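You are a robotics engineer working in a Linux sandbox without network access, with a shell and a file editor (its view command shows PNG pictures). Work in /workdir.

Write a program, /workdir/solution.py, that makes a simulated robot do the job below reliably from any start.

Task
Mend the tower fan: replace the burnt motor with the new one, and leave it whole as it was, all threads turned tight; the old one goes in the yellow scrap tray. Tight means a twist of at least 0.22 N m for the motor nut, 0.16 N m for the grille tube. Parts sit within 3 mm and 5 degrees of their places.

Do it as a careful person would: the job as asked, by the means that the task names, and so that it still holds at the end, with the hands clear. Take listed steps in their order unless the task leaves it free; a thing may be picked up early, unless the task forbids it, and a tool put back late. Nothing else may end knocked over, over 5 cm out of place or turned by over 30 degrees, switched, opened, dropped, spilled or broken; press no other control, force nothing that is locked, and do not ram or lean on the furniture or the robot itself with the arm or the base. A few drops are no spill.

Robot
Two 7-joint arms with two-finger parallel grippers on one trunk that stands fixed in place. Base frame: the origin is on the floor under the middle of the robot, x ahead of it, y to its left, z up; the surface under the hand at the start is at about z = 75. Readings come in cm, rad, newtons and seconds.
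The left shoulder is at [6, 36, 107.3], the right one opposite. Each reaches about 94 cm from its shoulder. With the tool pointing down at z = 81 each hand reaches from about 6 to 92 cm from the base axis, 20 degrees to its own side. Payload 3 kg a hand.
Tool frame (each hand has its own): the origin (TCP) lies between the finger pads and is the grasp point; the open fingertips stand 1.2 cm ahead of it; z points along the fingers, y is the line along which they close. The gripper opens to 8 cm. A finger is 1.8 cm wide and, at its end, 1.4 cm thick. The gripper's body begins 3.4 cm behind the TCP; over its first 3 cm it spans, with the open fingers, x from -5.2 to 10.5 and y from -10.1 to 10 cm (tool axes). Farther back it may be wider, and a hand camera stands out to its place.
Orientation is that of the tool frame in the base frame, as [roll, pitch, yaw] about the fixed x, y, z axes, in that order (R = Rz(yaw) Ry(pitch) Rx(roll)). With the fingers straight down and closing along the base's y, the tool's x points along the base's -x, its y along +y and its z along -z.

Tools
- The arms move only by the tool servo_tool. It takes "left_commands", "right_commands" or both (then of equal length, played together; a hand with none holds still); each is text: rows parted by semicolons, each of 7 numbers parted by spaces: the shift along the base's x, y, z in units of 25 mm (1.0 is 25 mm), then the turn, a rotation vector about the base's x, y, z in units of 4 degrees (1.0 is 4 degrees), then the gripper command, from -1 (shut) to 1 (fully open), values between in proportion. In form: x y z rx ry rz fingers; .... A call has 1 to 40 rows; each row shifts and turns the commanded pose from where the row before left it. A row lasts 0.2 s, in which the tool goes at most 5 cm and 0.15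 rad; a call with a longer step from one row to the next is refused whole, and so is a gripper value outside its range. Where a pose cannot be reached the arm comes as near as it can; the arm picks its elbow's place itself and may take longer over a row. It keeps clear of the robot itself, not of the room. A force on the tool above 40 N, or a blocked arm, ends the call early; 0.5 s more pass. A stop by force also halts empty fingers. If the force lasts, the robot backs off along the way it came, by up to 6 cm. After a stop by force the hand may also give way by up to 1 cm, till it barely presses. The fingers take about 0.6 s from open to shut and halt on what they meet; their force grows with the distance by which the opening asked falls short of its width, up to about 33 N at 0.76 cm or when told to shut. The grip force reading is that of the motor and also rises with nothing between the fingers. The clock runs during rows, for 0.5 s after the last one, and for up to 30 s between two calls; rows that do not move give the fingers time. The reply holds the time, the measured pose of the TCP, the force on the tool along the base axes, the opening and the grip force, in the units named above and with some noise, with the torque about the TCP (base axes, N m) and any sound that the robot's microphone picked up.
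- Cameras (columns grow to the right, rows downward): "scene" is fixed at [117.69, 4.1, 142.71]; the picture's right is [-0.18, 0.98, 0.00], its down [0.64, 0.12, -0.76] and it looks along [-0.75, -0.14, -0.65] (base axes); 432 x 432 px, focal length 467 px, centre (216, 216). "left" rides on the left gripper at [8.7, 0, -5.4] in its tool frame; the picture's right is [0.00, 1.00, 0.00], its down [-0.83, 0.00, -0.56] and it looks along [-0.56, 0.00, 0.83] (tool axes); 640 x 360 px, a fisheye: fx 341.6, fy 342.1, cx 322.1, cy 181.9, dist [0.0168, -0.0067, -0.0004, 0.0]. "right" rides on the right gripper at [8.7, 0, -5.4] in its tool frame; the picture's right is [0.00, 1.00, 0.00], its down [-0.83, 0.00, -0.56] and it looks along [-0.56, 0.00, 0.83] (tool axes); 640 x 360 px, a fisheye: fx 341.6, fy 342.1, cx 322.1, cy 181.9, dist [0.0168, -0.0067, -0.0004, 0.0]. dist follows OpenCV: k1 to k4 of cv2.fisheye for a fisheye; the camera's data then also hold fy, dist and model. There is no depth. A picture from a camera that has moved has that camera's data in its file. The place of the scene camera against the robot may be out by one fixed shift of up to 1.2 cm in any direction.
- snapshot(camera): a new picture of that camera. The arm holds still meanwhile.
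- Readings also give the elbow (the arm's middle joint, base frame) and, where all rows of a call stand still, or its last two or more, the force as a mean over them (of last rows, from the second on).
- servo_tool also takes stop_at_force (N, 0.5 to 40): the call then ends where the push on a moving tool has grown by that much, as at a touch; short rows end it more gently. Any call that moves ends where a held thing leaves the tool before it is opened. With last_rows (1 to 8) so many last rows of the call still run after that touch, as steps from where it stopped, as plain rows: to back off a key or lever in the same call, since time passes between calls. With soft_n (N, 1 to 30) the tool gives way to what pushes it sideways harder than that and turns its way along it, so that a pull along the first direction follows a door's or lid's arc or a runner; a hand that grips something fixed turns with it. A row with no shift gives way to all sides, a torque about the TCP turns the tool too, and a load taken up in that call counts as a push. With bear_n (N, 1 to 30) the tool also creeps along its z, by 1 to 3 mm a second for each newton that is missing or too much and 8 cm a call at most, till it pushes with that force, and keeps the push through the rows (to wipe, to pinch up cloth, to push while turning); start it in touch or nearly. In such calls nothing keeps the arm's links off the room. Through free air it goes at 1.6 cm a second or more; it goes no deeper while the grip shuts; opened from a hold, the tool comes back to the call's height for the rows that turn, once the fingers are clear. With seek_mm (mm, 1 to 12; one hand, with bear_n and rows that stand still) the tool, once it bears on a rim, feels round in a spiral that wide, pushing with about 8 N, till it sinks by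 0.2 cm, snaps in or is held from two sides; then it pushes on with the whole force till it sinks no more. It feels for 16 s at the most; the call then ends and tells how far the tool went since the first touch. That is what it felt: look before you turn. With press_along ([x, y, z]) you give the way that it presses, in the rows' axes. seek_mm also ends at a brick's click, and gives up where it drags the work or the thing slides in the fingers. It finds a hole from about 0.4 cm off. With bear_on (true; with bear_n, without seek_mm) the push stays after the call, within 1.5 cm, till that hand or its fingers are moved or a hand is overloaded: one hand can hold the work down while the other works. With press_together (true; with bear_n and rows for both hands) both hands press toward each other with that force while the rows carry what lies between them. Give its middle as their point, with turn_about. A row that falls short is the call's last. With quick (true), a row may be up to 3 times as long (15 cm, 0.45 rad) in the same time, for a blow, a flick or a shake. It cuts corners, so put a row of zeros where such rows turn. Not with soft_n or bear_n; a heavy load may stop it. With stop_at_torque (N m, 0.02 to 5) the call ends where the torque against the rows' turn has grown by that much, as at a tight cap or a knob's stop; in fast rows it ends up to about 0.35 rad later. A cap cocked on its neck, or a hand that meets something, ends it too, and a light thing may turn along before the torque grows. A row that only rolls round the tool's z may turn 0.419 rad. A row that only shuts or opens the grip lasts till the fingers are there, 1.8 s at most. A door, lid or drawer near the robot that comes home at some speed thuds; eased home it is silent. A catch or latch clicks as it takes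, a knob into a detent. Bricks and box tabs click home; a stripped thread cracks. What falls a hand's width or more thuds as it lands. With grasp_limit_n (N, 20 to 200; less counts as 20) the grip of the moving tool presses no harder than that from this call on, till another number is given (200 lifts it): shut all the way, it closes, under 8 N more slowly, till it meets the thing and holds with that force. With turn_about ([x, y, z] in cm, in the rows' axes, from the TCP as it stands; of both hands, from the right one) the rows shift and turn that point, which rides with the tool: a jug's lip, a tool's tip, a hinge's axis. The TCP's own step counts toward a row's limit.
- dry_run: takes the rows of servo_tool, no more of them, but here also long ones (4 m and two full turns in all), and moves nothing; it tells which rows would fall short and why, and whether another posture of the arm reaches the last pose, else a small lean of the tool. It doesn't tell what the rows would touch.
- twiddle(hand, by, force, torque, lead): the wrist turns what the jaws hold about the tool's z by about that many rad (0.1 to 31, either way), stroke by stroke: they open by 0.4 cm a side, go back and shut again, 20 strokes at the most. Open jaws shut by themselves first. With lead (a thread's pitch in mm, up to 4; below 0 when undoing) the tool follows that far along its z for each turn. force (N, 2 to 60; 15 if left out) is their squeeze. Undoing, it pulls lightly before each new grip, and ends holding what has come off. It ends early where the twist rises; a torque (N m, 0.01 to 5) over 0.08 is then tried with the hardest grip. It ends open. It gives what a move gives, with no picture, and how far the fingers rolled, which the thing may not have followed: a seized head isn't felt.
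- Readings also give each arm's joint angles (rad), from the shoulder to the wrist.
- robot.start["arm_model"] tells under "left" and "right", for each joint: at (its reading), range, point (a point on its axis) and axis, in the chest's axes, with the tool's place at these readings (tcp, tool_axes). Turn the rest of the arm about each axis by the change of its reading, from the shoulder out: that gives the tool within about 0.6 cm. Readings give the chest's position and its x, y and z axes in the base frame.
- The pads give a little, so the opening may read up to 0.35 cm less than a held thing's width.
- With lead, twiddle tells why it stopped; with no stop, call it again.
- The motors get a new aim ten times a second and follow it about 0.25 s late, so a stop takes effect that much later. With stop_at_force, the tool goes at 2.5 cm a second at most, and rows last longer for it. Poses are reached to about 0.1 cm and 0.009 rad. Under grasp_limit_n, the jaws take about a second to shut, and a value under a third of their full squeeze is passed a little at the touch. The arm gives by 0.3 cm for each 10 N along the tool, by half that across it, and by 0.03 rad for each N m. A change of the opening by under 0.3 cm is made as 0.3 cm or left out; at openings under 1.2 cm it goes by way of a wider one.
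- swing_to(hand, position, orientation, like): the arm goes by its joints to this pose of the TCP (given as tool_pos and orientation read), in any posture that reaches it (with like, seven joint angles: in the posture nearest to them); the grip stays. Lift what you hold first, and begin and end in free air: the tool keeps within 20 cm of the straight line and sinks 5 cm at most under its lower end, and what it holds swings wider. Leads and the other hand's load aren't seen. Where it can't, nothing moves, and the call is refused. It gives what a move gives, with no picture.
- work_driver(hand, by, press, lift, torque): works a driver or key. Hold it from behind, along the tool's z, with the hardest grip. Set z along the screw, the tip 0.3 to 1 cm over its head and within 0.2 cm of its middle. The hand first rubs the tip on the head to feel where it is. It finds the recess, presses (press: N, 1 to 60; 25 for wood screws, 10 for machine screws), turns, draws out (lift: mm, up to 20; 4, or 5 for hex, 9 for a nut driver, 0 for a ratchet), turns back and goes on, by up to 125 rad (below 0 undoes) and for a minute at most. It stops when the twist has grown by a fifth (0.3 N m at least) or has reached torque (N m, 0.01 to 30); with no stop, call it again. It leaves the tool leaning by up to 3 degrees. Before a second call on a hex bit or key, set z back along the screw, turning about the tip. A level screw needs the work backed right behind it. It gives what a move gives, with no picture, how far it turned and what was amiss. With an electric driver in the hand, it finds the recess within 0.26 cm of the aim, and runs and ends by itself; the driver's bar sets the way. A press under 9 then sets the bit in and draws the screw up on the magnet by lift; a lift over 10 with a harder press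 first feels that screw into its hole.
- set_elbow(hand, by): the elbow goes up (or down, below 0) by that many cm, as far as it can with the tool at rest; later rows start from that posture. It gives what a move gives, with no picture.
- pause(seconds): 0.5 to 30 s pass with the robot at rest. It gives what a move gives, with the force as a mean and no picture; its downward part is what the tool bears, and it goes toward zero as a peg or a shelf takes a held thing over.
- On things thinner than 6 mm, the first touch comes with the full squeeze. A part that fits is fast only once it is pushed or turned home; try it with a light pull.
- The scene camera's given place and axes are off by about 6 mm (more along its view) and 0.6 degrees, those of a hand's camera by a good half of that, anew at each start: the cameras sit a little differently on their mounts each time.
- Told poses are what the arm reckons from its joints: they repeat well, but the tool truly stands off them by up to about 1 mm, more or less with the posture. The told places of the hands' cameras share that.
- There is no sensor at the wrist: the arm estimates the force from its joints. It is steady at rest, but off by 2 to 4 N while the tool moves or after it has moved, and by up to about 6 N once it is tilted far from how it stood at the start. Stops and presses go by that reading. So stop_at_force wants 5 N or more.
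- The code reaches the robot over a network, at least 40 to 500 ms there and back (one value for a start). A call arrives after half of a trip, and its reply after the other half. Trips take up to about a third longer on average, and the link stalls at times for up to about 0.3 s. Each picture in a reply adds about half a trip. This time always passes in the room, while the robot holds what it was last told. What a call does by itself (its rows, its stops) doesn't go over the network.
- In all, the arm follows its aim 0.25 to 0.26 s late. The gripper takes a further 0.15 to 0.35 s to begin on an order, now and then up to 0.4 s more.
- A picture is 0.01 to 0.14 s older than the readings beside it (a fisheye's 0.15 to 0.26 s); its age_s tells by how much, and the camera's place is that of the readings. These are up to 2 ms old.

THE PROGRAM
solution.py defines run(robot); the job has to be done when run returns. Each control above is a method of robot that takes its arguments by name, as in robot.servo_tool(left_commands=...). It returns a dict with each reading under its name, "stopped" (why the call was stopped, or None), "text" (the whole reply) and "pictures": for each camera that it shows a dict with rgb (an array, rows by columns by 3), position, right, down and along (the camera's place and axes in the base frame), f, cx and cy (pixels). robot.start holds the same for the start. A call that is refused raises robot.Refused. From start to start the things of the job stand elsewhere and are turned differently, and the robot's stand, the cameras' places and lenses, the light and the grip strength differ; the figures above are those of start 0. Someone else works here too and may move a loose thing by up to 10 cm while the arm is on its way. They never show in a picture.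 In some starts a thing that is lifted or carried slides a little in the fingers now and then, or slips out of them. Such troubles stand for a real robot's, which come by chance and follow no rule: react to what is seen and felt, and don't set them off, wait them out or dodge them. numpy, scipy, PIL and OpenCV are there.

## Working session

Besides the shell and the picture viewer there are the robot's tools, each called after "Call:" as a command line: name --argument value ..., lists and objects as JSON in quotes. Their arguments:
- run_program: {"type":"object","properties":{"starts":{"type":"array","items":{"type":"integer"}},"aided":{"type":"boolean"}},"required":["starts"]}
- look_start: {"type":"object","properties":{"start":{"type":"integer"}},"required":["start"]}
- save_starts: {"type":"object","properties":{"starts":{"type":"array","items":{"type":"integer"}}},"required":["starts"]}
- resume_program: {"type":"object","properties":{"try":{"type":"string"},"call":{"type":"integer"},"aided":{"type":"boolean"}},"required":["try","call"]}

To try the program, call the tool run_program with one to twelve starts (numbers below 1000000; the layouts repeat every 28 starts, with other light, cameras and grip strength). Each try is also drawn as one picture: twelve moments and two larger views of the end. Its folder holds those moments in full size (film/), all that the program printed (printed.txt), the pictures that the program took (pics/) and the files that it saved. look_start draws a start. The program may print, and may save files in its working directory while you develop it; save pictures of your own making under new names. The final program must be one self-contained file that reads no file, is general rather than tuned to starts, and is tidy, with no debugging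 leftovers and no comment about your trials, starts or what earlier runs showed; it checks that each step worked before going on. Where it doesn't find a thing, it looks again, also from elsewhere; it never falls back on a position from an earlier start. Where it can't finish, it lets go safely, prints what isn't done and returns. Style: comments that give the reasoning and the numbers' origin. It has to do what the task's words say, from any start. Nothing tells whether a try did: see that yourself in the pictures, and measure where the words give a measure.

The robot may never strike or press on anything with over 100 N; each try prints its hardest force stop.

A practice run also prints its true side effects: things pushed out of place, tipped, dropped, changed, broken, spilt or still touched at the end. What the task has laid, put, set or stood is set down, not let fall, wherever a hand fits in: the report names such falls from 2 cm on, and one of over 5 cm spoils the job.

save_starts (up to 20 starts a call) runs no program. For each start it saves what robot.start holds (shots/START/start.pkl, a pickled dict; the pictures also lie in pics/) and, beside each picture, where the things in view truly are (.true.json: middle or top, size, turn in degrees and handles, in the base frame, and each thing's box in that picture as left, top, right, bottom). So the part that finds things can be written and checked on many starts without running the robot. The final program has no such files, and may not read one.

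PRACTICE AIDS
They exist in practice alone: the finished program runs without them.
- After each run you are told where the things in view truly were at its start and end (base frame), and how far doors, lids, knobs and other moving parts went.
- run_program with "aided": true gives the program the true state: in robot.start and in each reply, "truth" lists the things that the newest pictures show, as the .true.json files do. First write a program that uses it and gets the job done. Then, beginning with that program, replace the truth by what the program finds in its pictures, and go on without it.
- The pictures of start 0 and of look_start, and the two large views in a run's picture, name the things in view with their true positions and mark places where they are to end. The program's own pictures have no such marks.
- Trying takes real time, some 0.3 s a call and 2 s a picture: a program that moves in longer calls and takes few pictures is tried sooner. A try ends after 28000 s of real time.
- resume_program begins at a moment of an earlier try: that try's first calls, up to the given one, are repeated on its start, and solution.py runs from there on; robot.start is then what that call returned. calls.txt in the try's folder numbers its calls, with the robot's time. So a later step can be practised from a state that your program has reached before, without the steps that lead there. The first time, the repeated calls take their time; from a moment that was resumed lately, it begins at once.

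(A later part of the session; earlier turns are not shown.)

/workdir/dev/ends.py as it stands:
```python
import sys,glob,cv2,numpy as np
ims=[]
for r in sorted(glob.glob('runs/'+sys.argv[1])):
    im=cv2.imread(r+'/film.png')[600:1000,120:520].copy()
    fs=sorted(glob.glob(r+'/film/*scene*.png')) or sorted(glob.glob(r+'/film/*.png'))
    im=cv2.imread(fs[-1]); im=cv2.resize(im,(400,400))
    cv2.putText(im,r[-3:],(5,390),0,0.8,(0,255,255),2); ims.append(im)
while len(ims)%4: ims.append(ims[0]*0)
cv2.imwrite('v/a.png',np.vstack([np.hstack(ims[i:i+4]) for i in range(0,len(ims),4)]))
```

View /workdir/v/a.png

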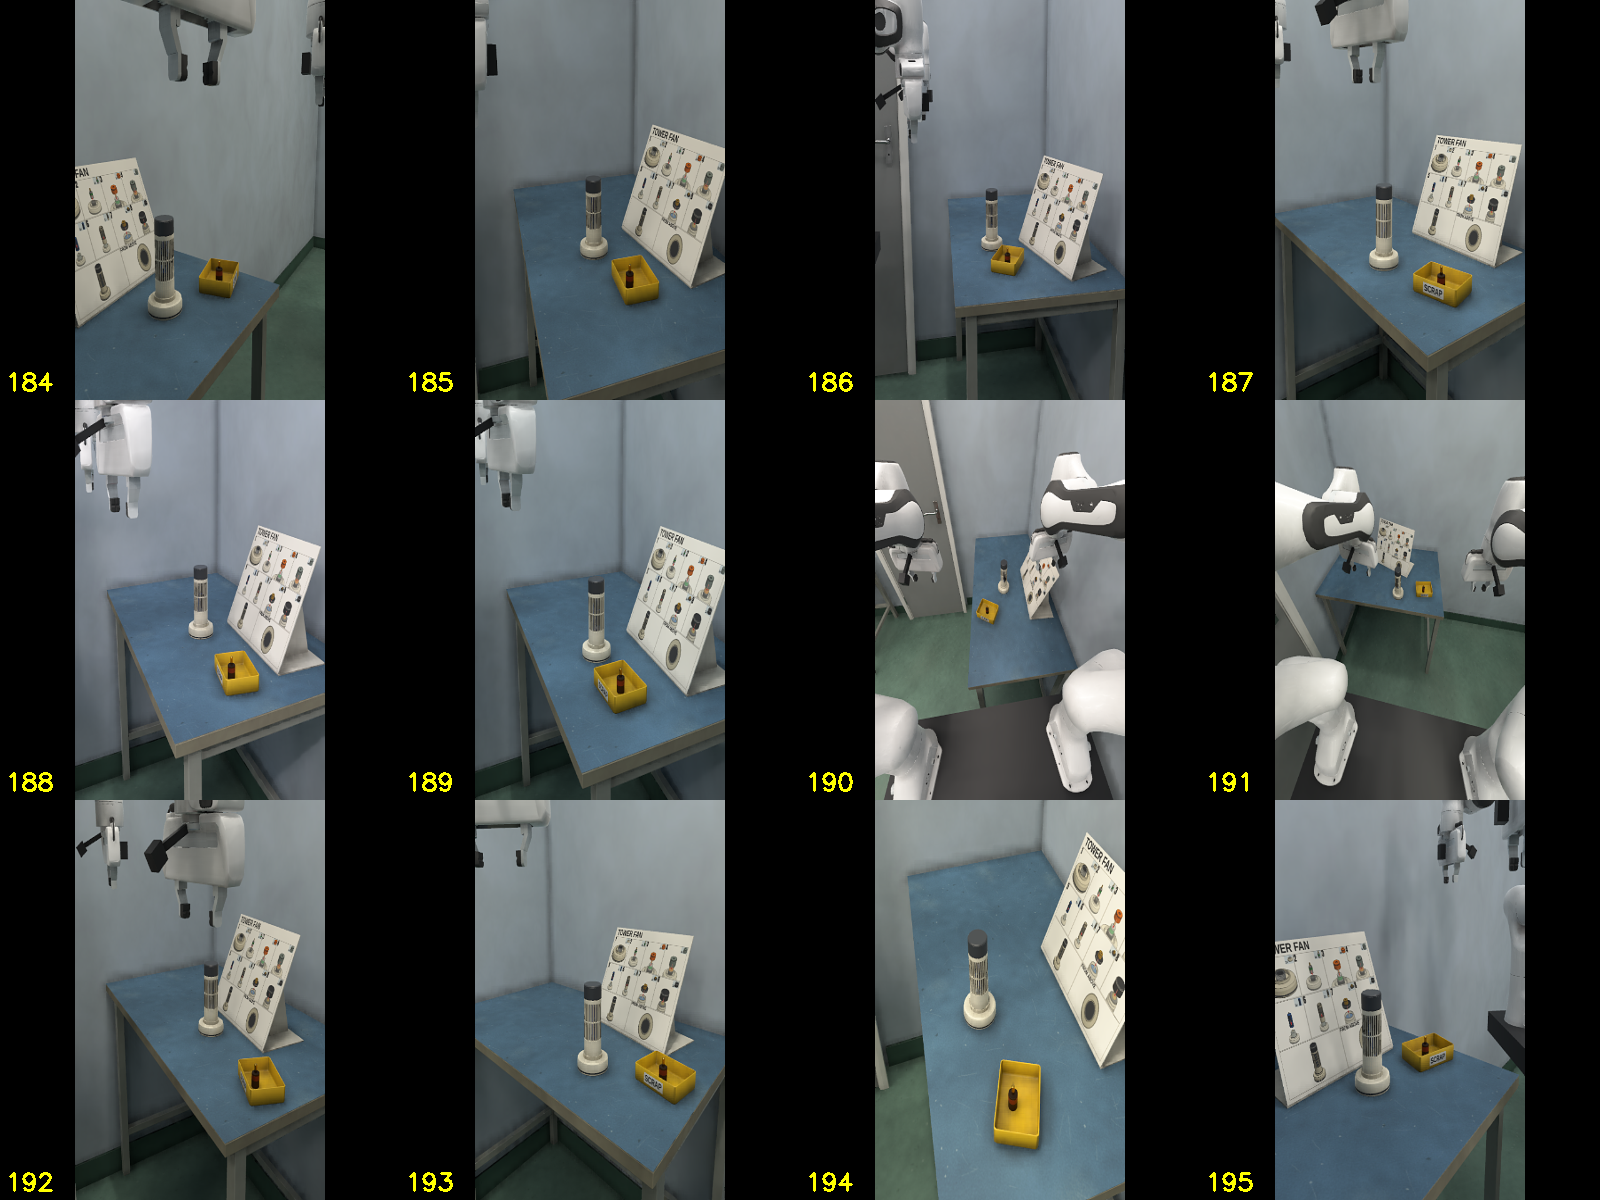

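Call:
run_program --starts '[196,197,198,199,200,201,202,203,204,205,206,207]'

```text
start 196: the program ran to its end; ended at 724 s after 341 calls; force stops 0; side effects: none; picture: runs/058_start196/film.png
truly, at the start (base frame, cm): tower fan base middle [74.4, -12.4, 77.0], turned 161.0 degrees; new motor middle [50.3, 11.0, 77.4], turned 161.0 degrees; blower drum middle [74.4, -12.4, 86.5], turned 161.0 degrees; grille tube middle [74.4, -12.4, 84.2], turned 161.0 degrees; top cap middle [74.4, -12.4, 91.5], turned 161.0 degrees; yellow scrap tray top [45.3, -7.2, 75.4], turned -153.0 degrees; tower fan leaflet middle [61.6, -33.8, 88.3], turned 173.0 degrees
truly, at the end (base frame, cm): tower fan base middle [74.3, -11.6, 77.0], turned 146.0 degrees; new motor middle [74.3, -11.6, 80.0], turned 100.0 degrees; blower drum middle [74.3, -11.7, 86.5], turned 154.0 degrees; grille tube middle [74.3, -11.6, 84.2], turned -11.0 degrees; top cap middle [74.3, -11.6, 91.5], turned -11.0 degrees; burnt motor middle [45.3, -7.2, 77.8], turned -121.0 degrees; yellow scrap tray top [45.3, -7.2, 75.4], turned -153.0 degrees; tower fan leaflet middle [61.6, -33.8, 88.3], turned 173.0 degrees; yellow scrap tray middle [45.3, -7.2, 76.7], turned -153.0 degrees
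finding the fan, the new motor and the tray
taking off the grille tube
taking off the blower drum
taking off the motor nut
taking off the motor sleeve
putting the burnt motor in the tray
fitting the new motor
fitting the motor sleeve
fitting the motor nut
the motor nut is tight, at 0.55 N m
fitting the blower drum
fitting the grille tube
the grille tube is tight, at 0.53 N m
The fan is mended.

start 197: the program ran to its end; ended at 649 s after 342 calls; force stops 0; side effects: none; picture: runs/058_start197/film.png
truly, at the start (base frame, cm): tower fan base middle [74.3, 4.8, 77.0], turned -137.0 degrees; new motor middle [68.3, 20.1, 77.4], turned -168.0 degrees; blower drum middle [74.3, 4.8, 86.5], turned -137.0 degrees; grille tube middle [74.3, 4.8, 84.2], turned -137.0 degrees; top cap middle [74.3, 4.8, 91.5], turned -137.0 degrees; yellow scrap tray top [54.6, 0.3, 75.4], turned -122.0 degrees; yellow scrap tray middle [54.6, 0.3, 76.7], turned -122.0 degrees
truly, at the end (base frame, cm): tower fan base middle [74.2, 4.7, 77.0], turned -148.0 degrees; blower drum middle [74.2, 4.6, 86.5], turned -143.0 degrees; grille tube middle [74.2, 4.7, 84.2], turned -11.0 degrees; top cap middle [74.2, 4.7, 91.5], turned -13.0 degrees; burnt motor middle [54.4, 0.0, 77.8], turned -148.0 degrees; yellow scrap tray top [54.6, 0.3, 75.4], turned -122.0 degrees
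finding the fan, the new motor and the tray
taking off the grille tube
taking off the blower drum
taking off the motor nut
taking off the motor sleeve
putting the burnt motor in the tray
fitting the new motor
fitting the motor sleeve
fitting the motor nut
the motor nut is tight, at 0.44 N m
fitting the blower drum
fitting the grille tube
the grille tube is tight, at 0.48 N m
The fan is mended.

start 198: the program ran to its end; ended at 788 s after 370 calls; force stops 0; side effects: none; picture: runs/058_start198/film.png
truly, at the start (base frame, cm): tower fan base middle [73.9, 12.1, 77.0], turned -81.0 degrees; new motor middle [64.0, 0.3, 77.4], turned 99.0 degrees; blower drum middle [73.9, 12.1, 86.5], turned -81.0 degrees; grille tube middle [73.9, 12.1, 84.2], turned -81.0 degrees; top cap middle [73.9, 12.1, 91.5], turned -81.0 degrees; yellow scrap tray top [80.3, -10.0, 75.4], turned -64.0 degrees; yellow scrap tray middle [80.3, -10.0, 76.7], turned -64.0 degrees
truly, at the end (base frame, cm): tower fan base middle [74.1, 11.1, 77.0], turned -96.0 degrees; blower drum middle [74.1, 11.1, 86.5], turned -87.0 degrees; grille tube middle [74.1, 11.1, 84.2], turned 83.0 degrees; top cap middle [74.1, 11.1, 91.5], turned 83.0 degrees; burnt motor middle [79.9, -10.0, 77.8], turned -38.0 degrees; yellow scrap tray top [80.3, -10.0, 75.4], turned -64.0 degrees
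finding the fan, the new motor and the tray
taking off the grille tube
taking off the blower drum
taking off the motor nut
taking off the motor sleeve
putting the burnt motor in the tray
fitting the new motor
fitting the motor sleeve
fitting the motor nut
the motor nut is tight, at 0.40 N m
fitting the blower drum
fitting the grille tube
the grille tube is tight, at 0.43 N m
The fan is mended.

start 199: the program ran to its end; ended at 637 s after 343 calls; force stops 0; side effects: none; picture: runs/058_start199/film.png
truly, at the start (base frame, cm): tower fan base middle [77.0, 13.6, 77.0], turned -151.0 degrees; new motor middle [63.4, 12.8, 77.4], turned 68.0 degrees; blower drum middle [77.0, 13.6, 86.5], turned -151.0 degrees; grille tube middle [77.0, 13.6, 84.2], turned -151.0 degrees; top cap middle [77.0, 13.6, 91.5], turned -151.0 degrees; yellow scrap tray top [59.5, -8.2, 75.4], turned -170.0 degrees; yellow scrap tray middle [59.5, -8.2, 76.7], turned -170.0 degrees
truly, at the end (base frame, cm): tower fan base middle [77.6, 13.9, 77.0], turned -155.0 degrees; blower drum middle [77.6, 13.9, 86.5], turned -154.0 degrees; grille tube middle [77.6, 13.9, 84.2], turned -17.0 degrees; top cap middle [77.7, 13.9, 91.6], turned -19.0 degrees; burnt motor middle [59.2, -8.2, 77.8], turned 161.0 degrees; yellow scrap tray top [59.5, -8.2, 75.4], turned -170.0 degrees
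finding the fan, the new motor and the tray
taking off the grille tube
taking off the blower drum
taking off the motor nut
taking off the motor sleeve
putting the burnt motor in the tray
fitting the new motor
fitting the motor sleeve
fitting the motor nut
the motor nut is tight, at 0.38 N m
fitting the blower drum
fitting the grille tube
the grille tube is tight, at 0.56 N m
The fan is mended.

start 200: the program ran to its end; ended at 680 s after 346 calls; force stops 0; side effects: none; picture: runs/058_start200/film.png
truly, at the start (base frame, cm): tower fan base middle [73.5, 18.3, 77.0], turned -117.0 degrees; new motor middle [65.1, 27.5, 77.4], turned 106.0 degrees; blower drum middle [73.5, 18.3, 86.5], turned -117.0 degrees; grille tube middle [73.5, 18.3, 84.2], turned -117.0 degrees; top cap middle [73.5, 18.3, 91.5], turned -117.0 degrees; yellow scrap tray top [66.0, -9.6, 75.4], turned -107.0 degrees; yellow scrap tray middle [66.0, -9.6, 76.7], turned -107.0 degrees
truly, at the end (base frame, cm): tower fan base middle [74.1, 19.7, 77.0], turned -119.0 degrees; blower drum middle [74.1, 19.8, 86.5], turned -112.0 degrees; grille tube middle [74.1, 19.7, 84.2], turned 15.0 degrees; top cap middle [74.1, 19.7, 91.5], turned 14.0 degrees; burnt motor middle [66.1, -9.1, 77.8], turned -126.0 degrees; yellow scrap tray top [66.0, -9.6, 75.4], turned -107.0 degrees
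finding the fan, the new motor and the tray
taking off the grille tube
taking off the blower drum
taking off the motor nut
taking off the motor sleeve
putting the burnt motor in the tray
fitting the new motor
fitting the motor sleeve
fitting the motor nut
the motor nut is tight, at 0.42 N m
fitting the blower drum
fitting the grille tube
the grille tube is tight, at 0.40 N m
The fan is mended.

start 201: the program ran to its end; ended at 669 s after 368 calls; force stops 0; side effects: none; picture: runs/058_start201/film.png
truly, at the start (base frame, cm): tower fan base middle [77.6, 14.5, 77.0], turned -130.0 degrees; new motor middle [68.7, 3.0, 77.4], turned 143.0 degrees; blower drum middle [77.6, 14.4, 86.5], turned -130.0 degrees; grille tube middle [77.6, 14.5, 84.2], turned -130.0 degrees; top cap middle [77.6, 14.5, 91.5], turned -130.0 degrees; yellow scrap tray top [78.2, -18.7, 75.4], turned 116.0 degrees; yellow scrap tray middle [78.2, -18.7, 76.7], turned 116.0 degrees
truly, at the end (base frame, cm): tower fan base middle [78.0, 13.8, 77.0], turned -139.0 degrees; blower drum middle [78.0, 13.7, 86.5], turned -133.0 degrees; grille tube middle [78.0, 13.8, 84.2], turned 9.0 degrees; top cap middle [78.0, 13.8, 91.5], turned 9.0 degrees; burnt motor middle [78.0, -18.9, 77.8], turned -158.0 degrees; yellow scrap tray top [78.2, -18.7, 75.4], turned 116.0 degrees
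finding the fan, the new motor and the tray
taking off the grille tube
taking off the blower drum
taking off the motor nut
taking off the motor sleeve
putting the burnt motor in the tray
fitting the new motor
fitting the motor sleeve
fitting the motor nut
the motor nut is tight, at 0.44 N m
fitting the blower drum
fitting the grille tube
the grille tube is tight, at 0.48 N m
The fan is mended.

start 202: the program ran to its end; ended at 815 s after 360 calls; force stops 0; side effects: none; picture: runs/058_start202/film.png
truly, at the start (base frame, cm): tower fan base middle [75.0, 11.3, 77.0], turned -54.0 degrees; new motor middle [61.0, -18.0, 77.4], turned -4.0 degrees; blower drum middle [75.0, 11.3, 86.5], turned -54.0 degrees; grille tube middle [75.0, 11.3, 84.2], turned -54.0 degrees; top cap middle [75.0, 11.3, 91.5], turned -54.0 degrees; yellow scrap tray top [73.8, -11.4, 75.4], turned 49.0 degrees; yellow scrap tray middle [73.8, -11.4, 76.7], turned 49.0 degrees
truly, at the end (base frame, cm): tower fan base middle [75.5, 10.3, 77.0], turned -65.0 degrees; blower drum middle [75.5, 10.2, 86.5], turned -62.0 degrees; grille tube middle [75.5, 10.3, 84.2], turned 88.0 degrees; top cap middle [75.5, 10.3, 91.5], turned 87.0 degrees; burnt motor middle [73.1, -10.2, 77.8], turned -83.0 degrees; yellow scrap tray top [73.8, -11.4, 75.4], turned 49.0 degrees
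finding the fan, the new motor and the tray
taking off the grille tube
taking off the blower drum
taking off the motor nut
taking off the motor sleeve
putting the burnt motor in the tray
fitting the new motor
fitting the motor sleeve
fitting the motor nut
the motor nut is tight, at 0.46 N m
fitting the blower drum
fitting the grille tube
the grille tube is tight, at 0.40 N m
The fan is mended.

start 203: the program ran to its end; ended at 752 s after 393 calls; force stops 0; side effects: none; picture: runs/058_start203/film.png
truly, at the start (base frame, cm): tower fan base middle [76.5, 12.1, 77.0], turned -33.0 degrees; new motor middle [85.0, 1.5, 77.4], turned 45.0 degrees; blower drum middle [76.5, 12.1, 86.5], turned -33.0 degrees; grille tube middle [76.5, 12.1, 84.2], turned -33.0 degrees; top cap middle [76.5, 12.1, 91.5], turned -33.0 degrees; yellow scrap tray top [77.6, -13.0, 75.4], turned -110.0 degrees; yellow scrap tray middle [77.6, -13.0, 76.7], turned -110.0 degrees
truly, at the end (base frame, cm): tower fan base middle [77.3, 13.5, 77.0], turned -43.0 degrees; blower drum middle [77.2, 13.6, 86.5], turned -34.0 degrees; grille tube middle [77.3, 13.5, 84.2], turned 126.0 degrees; top cap middle [77.3, 13.5, 91.5], turned 126.0 degrees; burnt motor middle [77.6, -12.9, 77.8], turned -70.0 degrees; yellow scrap tray top [77.6, -13.0, 75.4], turned -110.0 degrees
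finding the fan, the new motor and the tray
taking off the grille tube
taking off the blower drum
taking off the motor nut
taking off the motor sleeve
putting the burnt motor in the tray
fitting the new motor
fitting the motor sleeve
fitting the motor nut
the motor nut is tight, at 0.51 N m
fitting the blower drum
fitting the grille tube
the grille tube is tight, at 0.47 N m
The fan is mended.

start 204: the program ran to its end; ended at 952 s after 404 calls; force stops 0; side effects: none; picture: runs/058_start204/film.png
truly, at the start (base frame, cm): tower fan base middle [79.2, 10.0, 77.0], turned -129.0 degrees; new motor middle [62.0, -7.7, 77.4], turned -3.0 degrees; blower drum middle [79.2, 10.0, 86.5], turned -129.0 degrees; grille tube middle [79.2, 10.0, 84.2], turned -129.0 degrees; top cap middle [79.2, 10.0, 91.5], turned -129.0 degrees; yellow scrap tray top [82.2, -25.3, 75.4], turned -81.0 degrees; yellow scrap tray middle [82.2, -25.3, 76.7], turned -81.0 degrees
truly, at the end (base frame, cm): tower fan base middle [79.4, 11.1, 77.0], turned -126.0 degrees; blower drum middle [79.4, 11.1, 86.5], turned -127.0 degrees; grille tube middle [79.4, 11.1, 84.2], turned -13.0 degrees; top cap middle [79.4, 11.1, 91.5], turned -13.0 degrees; burnt motor middle [82.5, -25.6, 77.8], turned -139.0 degrees; yellow scrap tray top [82.2, -25.3, 75.4], turned -81.0 degrees
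finding the fan, the new motor and the tray
taking off the grille tube
taking off the blower drum
taking off the motor nut
taking off the motor sleeve
putting the burnt motor in the tray
again: it slipped out of the fingers
again: the burnt motor was not where it was expected
fitting the new motor
fitting the motor sleeve
fitting the motor nut
the motor nut is tight, at 0.44 N m
fitting the blower drum
fitting the grille tube
the grille tube is tight, at 0.39 N m
The fan is mended.

start 205: the program ran to its end; ended at 742 s after 383 calls; force stops 0; side effects: none; picture: runs/058_start205/film.png
truly, at the start (base frame, cm): tower fan base middle [79.2, 10.6, 77.0], turned -96.0 degrees; new motor middle [78.3, -5.4, 77.4], turned -17.0 degrees; blower drum middle [79.2, 10.6, 86.5], turned -96.0 degrees; grille tube middle [79.2, 10.6, 84.2], turned -96.0 degrees; top cap middle [79.2, 10.6, 91.5], turned -96.0 degrees; yellow scrap tray top [79.8, -19.7, 75.4], turned -121.0 degrees; yellow scrap tray middle [79.8, -19.7, 76.7], turned -121.0 degrees
truly, at the end (base frame, cm): tower fan base middle [79.8, 9.9, 77.0], turned -105.0 degrees; blower drum middle [79.7, 9.8, 86.5], turned -103.0 degrees; grille tube middle [79.8, 9.9, 84.2], turned 53.0 degrees; top cap middle [79.8, 9.9, 91.5], turned 52.0 degrees; burnt motor middle [80.1, -18.8, 77.8], turned -160.0 degrees; yellow scrap tray top [79.9, -19.7, 75.4], turned -121.0 degrees
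finding the fan, the new motor and the tray
taking off the grille tube
taking off the blower drum
taking off the motor nut
taking off the motor sleeve
putting the burnt motor in the tray
fitting the new motor
fitting the motor sleeve
fitting the motor nut
the motor nut is tight, at 0.44 N m
fitting the blower drum
fitting the grille tube
the grille tube is tight, at 0.42 N m
The fan is mended.

start 206: the program ran to its end; ended at 704 s after 356 calls; force stops 0; side effects: none; picture: runs/058_start206/film.png
truly, at the start (base frame, cm): tower fan base middle [66.3, 15.4, 77.0], turned -149.0 degrees; new motor middle [88.3, 5.5, 77.4], turned -74.0 degrees; blower drum middle [66.3, 15.4, 86.5], turned -149.0 degrees; grille tube middle [66.3, 15.4, 84.2], turned -149.0 degrees; top cap middle [66.3, 15.4, 91.5], turned -149.0 degrees; yellow scrap tray top [77.4, -6.9, 75.4], turned -46.0 degrees; yellow scrap tray middle [77.4, -6.9, 76.7], turned -46.0 degrees
truly, at the end (base frame, cm): tower fan base middle [67.4, 15.7, 77.0], turned -145.0 degrees; blower drum middle [67.4, 15.7, 86.5], turned -140.0 degrees; grille tube middle [67.4, 15.7, 84.2], turned -37.0 degrees; top cap middle [67.4, 15.7, 91.5], turned -37.0 degrees; burnt motor middle [74.4, -4.3, 77.8], turned -160.0 degrees; yellow scrap tray top [77.4, -6.9, 75.4], turned -46.0 degrees
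finding the fan, the new motor and the tray
taking off the grille tube
taking off the blower drum
taking off the motor nut
taking off the motor sleeve
putting the burnt motor in the tray
fitting the new motor
fitting the motor sleeve
fitting the motor nut
the motor nut is tight, at 0.38 N m
fitting the blower drum
fitting the grille tube
the grille tube is tight, at 0.42 N m
The fan is mended.

start 207: the program ran to its end; ended at 724 s after 354 calls; force stops 0; side effects: none; picture: runs/058_start207/film.png
truly, at the start (base frame, cm): tower fan base middle [72.9, 6.4, 77.0], turned -121.0 degrees; new motor middle [60.0, -0.1, 77.4], turned 125.0 degrees; blower drum middle [72.9, 6.4, 86.5], turned -121.0 degrees; grille tube middle [72.9, 6.4, 84.2], turned -121.0 degrees; top cap middle [72.9, 6.4, 91.5], turned -121.0 degrees; yellow scrap tray top [68.3, -12.5, 75.4], turned -102.0 degrees; yellow scrap tray middle [68.3, -12.5, 76.7], turned -102.0 degrees
truly, at the end (base frame, cm): tower fan base middle [73.0, 6.4, 77.0], turned -135.0 degrees; blower drum middle [72.9, 6.4, 86.5], turned -132.0 degrees; grille tube middle [73.0, 6.4, 84.2], turned -44.0 degrees; top cap middle [73.0, 6.4, 91.5], turned -44.0 degrees; burnt motor middle [68.3, -11.8, 77.8], turned -135.0 degrees; yellow scrap tray top [68.3, -12.5, 75.4], turned -102.0 degrees
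finding the fan, the new motor and the tray
taking off the grille tube
taking off the blower drum
taking off the motor nut
taking off the motor sleeve
putting the burnt motor in the tray
fitting the new motor
fitting the motor sleeve
fitting the motor nut
the motor nut is tight, at 0.41 N m
fitting the blower drum
fitting the grille tube
again: it slipped out of the fingers
the grille tube is tight, at 0.39 N m
The fan is mended.
```

```bash
cd /workdir; python3 dev/ends.py '058*'
```

```text
(no output)
```

View /workdir/v/a.png

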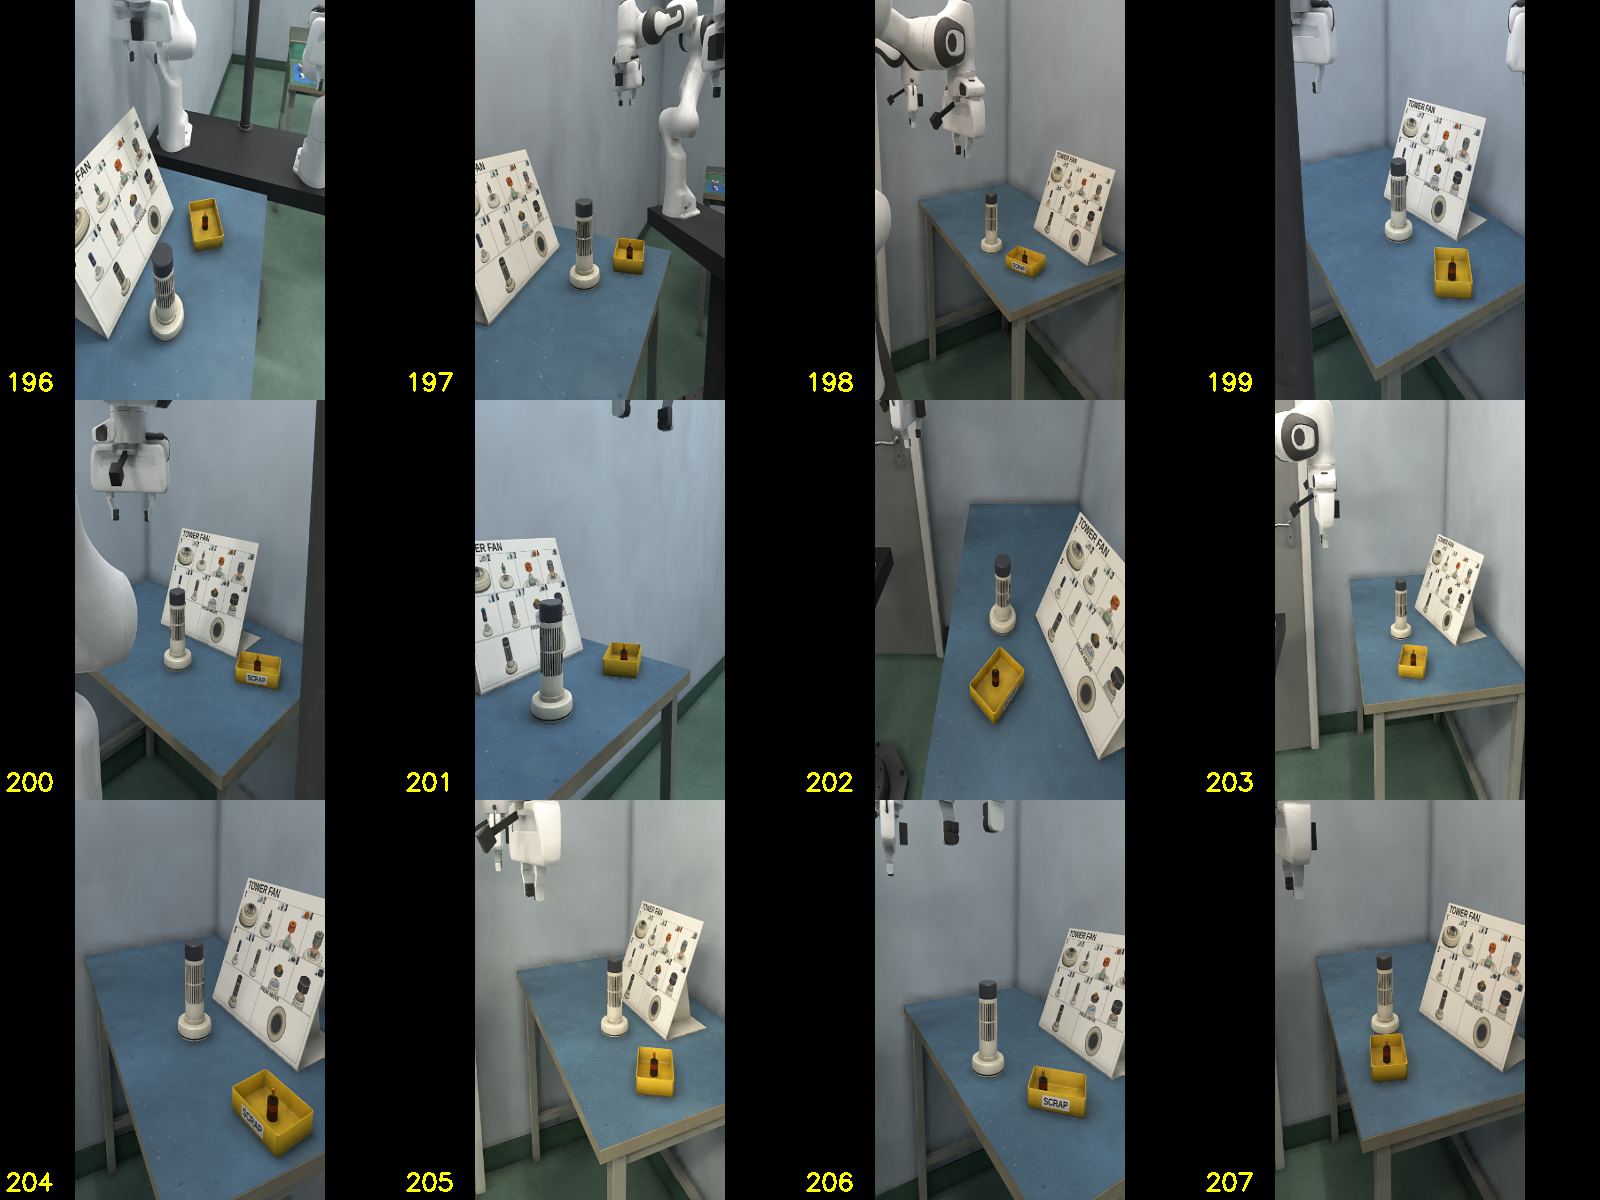

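Call:
run_program --starts '[208,209,210,211,212,213,214,215,216,217,218,219]'

```text
start 208: the program ran to its end; ended at 627 s after 341 calls; force stops 0; side effects: none; picture: runs/059_start208/film.png
truly, at the start (base frame, cm): tower fan base middle [74.6, 8.4, 77.0], turned -57.0 degrees; new motor middle [64.9, 13.6, 77.4], turned -34.0 degrees; blower drum middle [74.6, 8.4, 86.5], turned -57.0 degrees; grille tube middle [74.6, 8.4, 84.2], turned -57.0 degrees; top cap middle [74.6, 8.4, 91.5], turned -57.0 degrees; yellow scrap tray top [54.7, -5.3, 75.4], turned -142.0 degrees; yellow scrap tray middle [54.7, -5.3, 76.7], turned -142.0 degrees
truly, at the end (base frame, cm): tower fan base middle [74.4, 7.8, 77.0], turned -73.0 degrees; blower drum middle [74.4, 7.8, 86.5], turned -65.0 degrees; grille tube middle [74.4, 7.8, 84.2], turned 65.0 degrees; top cap middle [74.4, 7.8, 91.5], turned 64.0 degrees; burnt motor middle [54.6, -5.2, 77.8], turned -76.0 degrees; yellow scrap tray top [54.7, -5.3, 75.4], turned -142.0 degrees
finding the fan, the new motor and the tray
taking off the grille tube
taking off the blower drum
taking off the motor nut
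taking off the motor sleeve
putting the burnt motor in the tray
fitting the new motor
fitting the motor sleeve
fitting the motor nut
the motor nut is tight, at 0.48 N m
fitting the blower drum
fitting the grille tube
the grille tube is tight, at 0.41 N m
The fan is mended.

start 209: the program ran to its end; ended at 631 s after 338 calls; force stops 0; side effects: none; picture: runs/059_start209/film.png
truly, at the start (base frame, cm): tower fan base middle [66.1, 15.8, 77.0], turned -137.0 degrees; new motor middle [76.5, 27.1, 77.4], turned -55.0 degrees; blower drum middle [66.1, 15.8, 86.5], turned -137.0 degrees; grille tube middle [66.1, 15.8, 84.2], turned -137.0 degrees; top cap middle [66.1, 15.8, 91.5], turned -137.0 degrees; yellow scrap tray top [75.4, -4.5, 75.4], turned -129.0 degrees; yellow scrap tray middle [75.4, -4.5, 76.7], turned -129.0 degrees
truly, at the end (base frame, cm): tower fan base middle [66.7, 15.2, 77.0], turned -150.0 degrees; blower drum middle [66.7, 15.2, 86.5], turned -149.0 degrees; grille tube middle [66.7, 15.2, 84.2], turned -18.0 degrees; top cap middle [66.7, 15.2, 91.6], turned -23.0 degrees; burnt motor middle [73.9, -3.2, 77.8], turned -162.0 degrees; yellow scrap tray top [75.4, -4.5, 75.4], turned -129.0 degrees
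finding the fan, the new motor and the tray
taking off the grille tube
taking off the blower drum
taking off the motor nut
taking off the motor sleeve
putting the burnt motor in the tray
fitting the new motor
fitting the motor sleeve
fitting the motor nut
the motor nut is tight, at 0.40 N m
fitting the blower drum
fitting the grille tube
the grille tube is tight, at 0.42 N m
The fan is mended.

start 210: the program ran to its end; ended at 619 s after 337 calls; force stops 0; side effects: none; picture: runs/059_start210/film.png
truly, at the start (base frame, cm): tower fan base middle [62.5, -15.6, 77.0], turned 171.0 degrees; new motor middle [52.1, -12.0, 77.4], turned 75.0 degrees; blower drum middle [62.5, -15.6, 86.5], turned 171.0 degrees; grille tube middle [62.5, -15.6, 84.2], turned 171.0 degrees; top cap middle [62.5, -15.6, 91.5], turned 171.0 degrees; yellow scrap tray top [54.8, 3.7, 75.4], turned -102.0 degrees; tower fan leaflet middle [67.0, -36.7, 88.3], turned 169.0 degrees; yellow scrap tray middle [54.8, 3.7, 76.7], turned -102.0 degrees
truly, at the end (base frame, cm): tower fan base middle [62.9, -15.4, 77.0], turned 162.0 degrees; new motor middle [62.9, -15.4, 80.0], turned 56.0 degrees; blower drum middle [62.9, -15.4, 86.5], turned 164.0 degrees; grille tube middle [62.9, -15.4, 84.2], turned -21.0 degrees; top cap middle [62.9, -15.4, 91.5], turned -21.0 degrees; burnt motor middle [54.8, 3.8, 77.8], turned 162.0 degrees; yellow scrap tray top [54.8, 3.7, 75.4], turned -102.0 degrees; tower fan leaflet middle [67.0, -36.7, 88.3], turned 169.0 degrees
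finding the fan, the new motor and the tray
taking off the grille tube
taking off the blower drum
taking off the motor nut
taking off the motor sleeve
putting the burnt motor in the tray
fitting the new motor
fitting the motor sleeve
fitting the motor nut
the motor nut is tight, at 0.40 N m
fitting the blower drum
fitting the grille tube
the grille tube is tight, at 0.48 N m
The fan is mended.

start 211: the program ran to its end; ended at 660 s after 336 calls; force stops 0; side effects: none; picture: runs/059_start211/film.png
truly, at the start (base frame, cm): tower fan base middle [75.0, -14.1, 77.0], turned -120.0 degrees; new motor middle [59.6, -3.0, 77.4], turned -131.0 degrees; blower drum middle [75.0, -14.1, 86.5], turned -120.0 degrees; grille tube middle [75.0, -14.1, 84.2], turned -120.0 degrees; top cap middle [75.0, -14.1, 91.5], turned -120.0 degrees; yellow scrap tray top [46.5, -12.4, 75.4], turned -163.0 degrees; tower fan leaflet middle [73.2, -40.3, 88.3], turned 178.0 degrees; yellow scrap tray middle [46.5, -12.4, 76.7], turned -163.0 degrees
truly, at the end (base frame, cm): tower fan base middle [75.2, -14.0, 77.0], turned -123.0 degrees; new motor middle [75.1, -14.0, 80.0], turned -107.0 degrees; blower drum middle [75.1, -14.0, 86.5], turned -121.0 degrees; grille tube middle [75.2, -14.0, 84.2], turned 73.0 degrees; top cap middle [75.2, -14.0, 91.5], turned 70.0 degrees; burnt motor middle [46.3, -12.4, 77.8], turned -45.0 degrees; yellow scrap tray top [46.5, -12.4, 75.4], turned -163.0 degrees; yellow scrap tray middle [46.5, -12.4, 76.7], turned -163.0 degrees
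finding the fan, the new motor and the tray
taking off the grille tube
taking off the blower drum
taking off the motor nut
taking off the motor sleeve
putting the burnt motor in the tray
fitting the new motor
fitting the motor sleeve
fitting the motor nut
the motor nut is tight, at 0.45 N m
fitting the blower drum
fitting the grille tube
the grille tube is tight, at 0.49 N m
The fan is mended.

start 212: the program ran to its end; ended at 872 s after 406 calls; force stops 0; side effects: none; picture: runs/059_start212/film.png
truly, at the start (base frame, cm): tower fan base middle [78.0, -2.5, 77.0], turned -122.0 degrees; new motor middle [77.2, 9.4, 77.4], turned 179.0 degrees; blower drum middle [78.0, -2.5, 86.5], turned -122.0 degrees; grille tube middle [78.0, -2.5, 84.2], turned -122.0 degrees; top cap middle [78.0, -2.5, 91.5], turned -122.0 degrees; yellow scrap tray top [71.9, -23.9, 75.4], turned -72.0 degrees; yellow scrap tray middle [71.9, -23.9, 76.7], turned -72.0 degrees
truly, at the end (base frame, cm): tower fan base middle [78.1, -2.5, 77.0], turned -130.0 degrees; new motor middle [78.1, -2.5, 80.0], turned 88.0 degrees; blower drum middle [78.1, -2.5, 86.5], turned -130.0 degrees; motor nut middle [78.1, -2.5, 79.6], turned -13.0 degrees; grille tube middle [78.1, -2.5, 84.2], turned 66.0 degrees; top cap middle [78.1, -2.5, 91.5], turned 66.0 degrees; burnt motor middle [71.8, -24.1, 77.8], turned -134.0 degrees; yellow scrap tray top [71.9, -23.9, 75.4], turned -72.0 degrees
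finding the fan, the new motor and the tray
bringing the fan within reach
taking off the grille tube
taking off the blower drum
taking off the motor nut
taking off the motor sleeve
putting the burnt motor in the tray
fitting the new motor
fitting the motor sleeve
fitting the motor nut
the motor nut is tight, at 0.43 N m
fitting the blower drum
fitting the grille tube
the grille tube is tight, at 0.47 N m
putting the fan back in its place
The fan is mended.

start 213: the program ran to its end; ended at 682 s after 370 calls; force stops 0; side effects: none; picture: runs/059_start213/film.png
truly, at the start (base frame, cm): tower fan base middle [78.9, 16.0, 77.0], turned -57.0 degrees; new motor middle [69.3, -3.7, 77.4], turned 57.0 degrees; blower drum middle [78.9, 16.0, 86.5], turned -57.0 degrees; grille tube middle [78.9, 16.0, 84.2], turned -57.0 degrees; top cap middle [78.9, 16.0, 91.5], turned -57.0 degrees; yellow scrap tray top [86.6, -7.3, 75.4], turned 88.0 degrees
truly, at the end (base frame, cm): tower fan base middle [78.6, 16.1, 77.0], turned -79.0 degrees; blower drum middle [78.6, 16.1, 86.5], turned -69.0 degrees; grille tube middle [78.6, 16.1, 84.2], turned 71.0 degrees; top cap middle [78.6, 16.1, 91.5], turned 71.0 degrees; burnt motor middle [85.0, -7.3, 77.8], turned -101.0 degrees; yellow scrap tray top [86.7, -7.3, 75.4], turned 88.0 degrees
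finding the fan, the new motor and the tray
taking off the grille tube
taking off the blower drum
taking off the motor nut
taking off the motor sleeve
putting the burnt motor in the tray
fitting the new motor
fitting the motor sleeve
fitting the motor nut
the motor nut is tight, at 0.41 N m
fitting the blower drum
fitting the grille tube
the grille tube is tight, at 0.50 N m
The fan is mended.

start 214: the program ran to its end; ended at 649 s after 354 calls; force stops 0; side effects: none; picture: runs/059_start214/film.png
truly, at the start (base frame, cm): tower fan base middle [73.7, 17.1, 77.0], turned -120.0 degrees; new motor middle [64.3, 3.9, 77.4], turned -88.0 degrees; blower drum middle [73.7, 17.1, 86.5], turned -120.0 degrees; grille tube middle [73.7, 17.1, 84.2], turned -120.0 degrees; top cap middle [73.7, 17.1, 91.5], turned -120.0 degrees; yellow scrap tray top [78.7, -1.4, 75.4], turned -119.0 degrees; yellow scrap tray middle [78.7, -1.4, 76.7], turned -119.0 degrees
truly, at the end (base frame, cm): tower fan base middle [73.6, 17.2, 77.0], turned -130.0 degrees; blower drum middle [73.6, 17.2, 86.5], turned -126.0 degrees; grille tube middle [73.6, 17.2, 84.2], turned 63.0 degrees; top cap middle [73.6, 17.2, 91.5], turned 61.0 degrees; burnt motor middle [78.9, -1.5, 77.8], turned -115.0 degrees; yellow scrap tray top [78.7, -1.4, 75.4], turned -119.0 degrees
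finding the fan, the new motor and the tray
taking off the grille tube
taking off the blower drum
taking off the motor nut
taking off the motor sleeve
putting the burnt motor in the tray
fitting the new motor
fitting the motor sleeve
fitting the motor nut
the motor nut is tight, at 0.39 N m
fitting the blower drum
fitting the grille tube
the grille tube is tight, at 0.43 N m
The fan is mended.

start 215: the program ran to its end; ended at 793 s after 367 calls; force stops 0; side effects: none; picture: runs/059_start215/film.png
truly, at the start (base frame, cm): tower fan base middle [70.1, 6.5, 77.0], turned -76.0 degrees; new motor middle [68.8, -5.5, 77.4], turned 50.0 degrees; blower drum middle [70.1, 6.5, 86.5], turned -76.0 degrees; grille tube middle [70.1, 6.5, 84.2], turned -76.0 degrees; top cap middle [70.1, 6.5, 91.5], turned -76.0 degrees; yellow scrap tray top [75.8, -18.3, 75.4], turned -73.0 degrees
truly, at the end (base frame, cm): tower fan base middle [70.5, 5.7, 77.0], turned -87.0 degrees; blower drum middle [70.5, 5.7, 86.5], turned -85.0 degrees; grille tube middle [70.5, 5.7, 84.2], turned 38.0 degrees; top cap middle [70.5, 5.7, 91.5], turned 38.0 degrees; burnt motor middle [75.8, -18.1, 77.8], turned -83.0 degrees; yellow scrap tray top [75.8, -18.3, 75.4], turned -73.0 degrees
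finding the fan, the new motor and the tray
taking off the grille tube
taking off the blower drum
taking off the motor nut
taking off the motor sleeve
putting the burnt motor in the tray
fitting the new motor
fitting the motor sleeve
fitting the motor nut
the motor nut is tight, at 0.40 N m
fitting the blower drum
fitting the grille tube
the grille tube is tight, at 0.51 N m
The fan is mended.

start 216: the program ran to its end; ended at 810 s after 408 calls; force stops 0; side effects: none; picture: runs/059_start216/film.png
truly, at the start (base frame, cm): tower fan base middle [82.5, 29.3, 77.0], turned -5.0 degrees; new motor middle [75.5, 14.1, 77.4], turned -64.0 degrees; blower drum middle [82.5, 29.3, 86.5], turned -5.0 degrees; grille tube middle [82.5, 29.3, 84.2], turned -5.0 degrees; top cap middle [82.5, 29.3, 91.5], turned -5.0 degrees; yellow scrap tray top [81.6, -4.1, 75.4], turned -101.0 degrees
truly, at the end (base frame, cm): tower fan base middle [82.3, 29.8, 77.0], turned -15.0 degrees; blower drum middle [82.3, 29.8, 86.5], turned -10.0 degrees; grille tube middle [82.3, 29.8, 84.2], turned 122.0 degrees; top cap middle [82.3, 29.8, 91.5], turned 120.0 degrees; burnt motor middle [79.8, -2.9, 77.8], turned -13.0 degrees; yellow scrap tray top [81.6, -4.1, 75.4], turned -101.0 degrees
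finding the fan, the new motor and the tray
taking off the grille tube
taking off the blower drum
taking off the motor nut
taking off the motor sleeve
putting the burnt motor in the tray
fitting the new motor
again: it slipped out of the fingers
fitting the motor sleeve
fitting the motor nut
the motor nut is tight, at 0.42 N m
fitting the blower drum
fitting the grille tube
the grille tube is tight, at 0.49 N m
The fan is mended.

start 217: the program ran to its end; ended at 718 s after 369 calls; force stops 0; side effects: none; picture: runs/059_start217/film.png
truly, at the start (base frame, cm): tower fan base middle [75.6, 5.7, 77.0], turned -139.0 degrees; new motor middle [62.8, -11.2, 77.4], turned 63.0 degrees; blower drum middle [75.6, 5.7, 86.5], turned -139.0 degrees; grille tube middle [75.6, 5.7, 84.2], turned -139.0 degrees; top cap middle [75.6, 5.7, 91.5], turned -139.0 degrees; yellow scrap tray top [74.4, -15.1, 75.4], turned -88.0 degrees; yellow scrap tray middle [74.4, -15.1, 76.7], turned -88.0 degrees
truly, at the end (base frame, cm): tower fan base middle [75.4, 5.7, 77.0], turned -157.0 degrees; blower drum middle [75.3, 5.7, 86.5], turned -145.0 degrees; grille tube middle [75.4, 5.7, 84.2], turned 19.0 degrees; top cap middle [75.4, 5.7, 91.5], turned 18.0 degrees; burnt motor middle [74.8, -15.1, 77.8], turned 80.0 degrees; yellow scrap tray top [74.4, -15.1, 75.4], turned -88.0 degrees
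finding the fan, the new motor and the tray
taking off the grille tube
taking off the blower drum
taking off the motor nut
taking off the motor sleeve
putting the burnt motor in the tray
fitting the new motor
fitting the motor sleeve
fitting the motor nut
the motor nut is tight, at 0.44 N m
fitting the blower drum
fitting the grille tube
the grille tube is tight, at 0.43 N m
The fan is mended.

start 218: the program ran to its end; ended at 733 s after 339 calls; force stops 0; side effects: none; picture: runs/059_start218/film.png
truly, at the start (base frame, cm): tower fan base middle [77.8, -13.0, 77.0], turned -123.0 degrees; new motor middle [46.0, 6.7, 77.4], turned -112.0 degrees; blower drum middle [77.8, -13.0, 86.5], turned -123.0 degrees; grille tube middle [77.8, -13.0, 84.2], turned -123.0 degrees; top cap middle [77.8, -13.0, 91.5], turned -123.0 degrees; yellow scrap tray top [60.2, 2.2, 75.4], turned -117.0 degrees; tower fan leaflet middle [72.9, -41.1, 88.3], turned 178.0 degrees; yellow scrap tray middle [60.2, 2.2, 76.7], turned -117.0 degrees
truly, at the end (base frame, cm): tower fan base middle [78.2, -13.2, 77.0], turned -128.0 degrees; new motor middle [78.2, -13.2, 80.0], turned -150.0 degrees; blower drum middle [78.2, -13.2, 86.5], turned -127.0 degrees; grille tube middle [78.2, -13.2, 84.2], turned 17.0 degrees; top cap middle [78.2, -13.2, 91.5], turned 16.0 degrees; burnt motor middle [60.0, 2.3, 77.8], turned -148.0 degrees; yellow scrap tray top [60.2, 2.2, 75.4], turned -117.0 degrees
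finding the fan, the new motor and the tray
taking off the grille tube
taking off the blower drum
taking off the motor nut
taking off the motor sleeve
putting the burnt motor in the tray
fitting the new motor
fitting the motor sleeve
fitting the motor nut
the motor nut is tight, at 0.44 N m
fitting the blower drum
fitting the grille tube
the grille tube is tight, at 0.38 N m
The fan is mended.

start 219: the program ran to its end; ended at 839 s after 390 calls; force stops 0; side effects: none; picture: runs/059_start219/film.png
truly, at the start (base frame, cm): tower fan base middle [76.4, 15.3, 77.0], turned -30.0 degrees; new motor middle [88.9, 8.4, 77.4], turned -36.0 degrees; blower drum middle [76.4, 15.3, 86.5], turned -30.0 degrees; grille tube middle [76.4, 15.3, 84.2], turned -30.0 degrees; top cap middle [76.4, 15.3, 91.5], turned -30.0 degrees; yellow scrap tray top [82.8, -8.6, 75.4], turned -82.0 degrees; yellow scrap tray middle [82.8, -8.6, 76.7], turned -82.0 degrees
truly, at the end (base frame, cm): tower fan base middle [77.3, 15.5, 77.0], turned -47.0 degrees; blower drum middle [77.3, 15.5, 86.5], turned -38.0 degrees; grille tube middle [77.4, 15.5, 84.2], turned 115.0 degrees; top cap middle [77.3, 15.5, 91.5], turned 115.0 degrees; burnt motor middle [82.7, -9.0, 77.8], turned -49.0 degrees
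finding the fan, the new motor and the tray
taking off the grille tube
taking off the blower drum
taking off the motor nut
taking off the motor sleeve
putting the burnt motor in the tray
fitting the new motor
fitting the motor sleeve
fitting the motor nut
the motor nut is tight, at 0.47 N m
fitting the blower drum
fitting the grille tube
the grille tube is tight, at 0.50 N m
The fan is mended.
```

```bash
cd /workdir; md5sum solution.py; for d in runs/05[789]_*; do cmp -s $d/solution.py solution.py || echo DIFF $d; done; grep -H again runs/05[789]_*/printed.txt; grep -h "nut is tight" runs/05[789]_*/printed.txt | awk '{print $7}' | sort -n | sed -n '1p;$p'; grep -h "tube is tight" runs/05[789]_*/printed.txt | awk '{print $7}' | sort -n | sed -n '1p;$p'; grep -l "is mended" runs/05[789]_*/printed.txt | wc -l; python3 dev/ends.py '059*'; grep -n "#" solution.py | grep -i -E "\b(start|run|runs|try|tries|earlier|seen before)\b"
```

```text
35eb9c6f4d846190312b02ab45fcbb1c  solution.py
runs/057_start188/printed.txt:again: the motor nut slid in the fingers
runs/057_start192/printed.txt:again: the new motor has been moved
runs/057_start192/printed.txt:again: the motor sleeve has been moved
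runs/057_start194/printed.txt:again: the new motor was not where it was expected
runs/057_start194/printed.txt:again: the motor sleeve was not where it was expected
runs/057_start195/printed.txt:again: it slipped out of the fingers
runs/057_start195/printed.txt:again: the motor nut has been moved
runs/057_start195/printed.txt:again: the grille tube slid in the fingers
runs/058_start204/printed.txt:again: it slipped out of the fingers
runs/058_start204/printed.txt:again: the burnt motor was not where it was expected
runs/058_start207/printed.txt:again: it slipped out of the fingers
runs/059_start216/printed.txt:again: it slipped out of the fingers
0.38
0.55
0.38
0.56
36
696:                    # The links have no force stop, so another try would only press harder.
```

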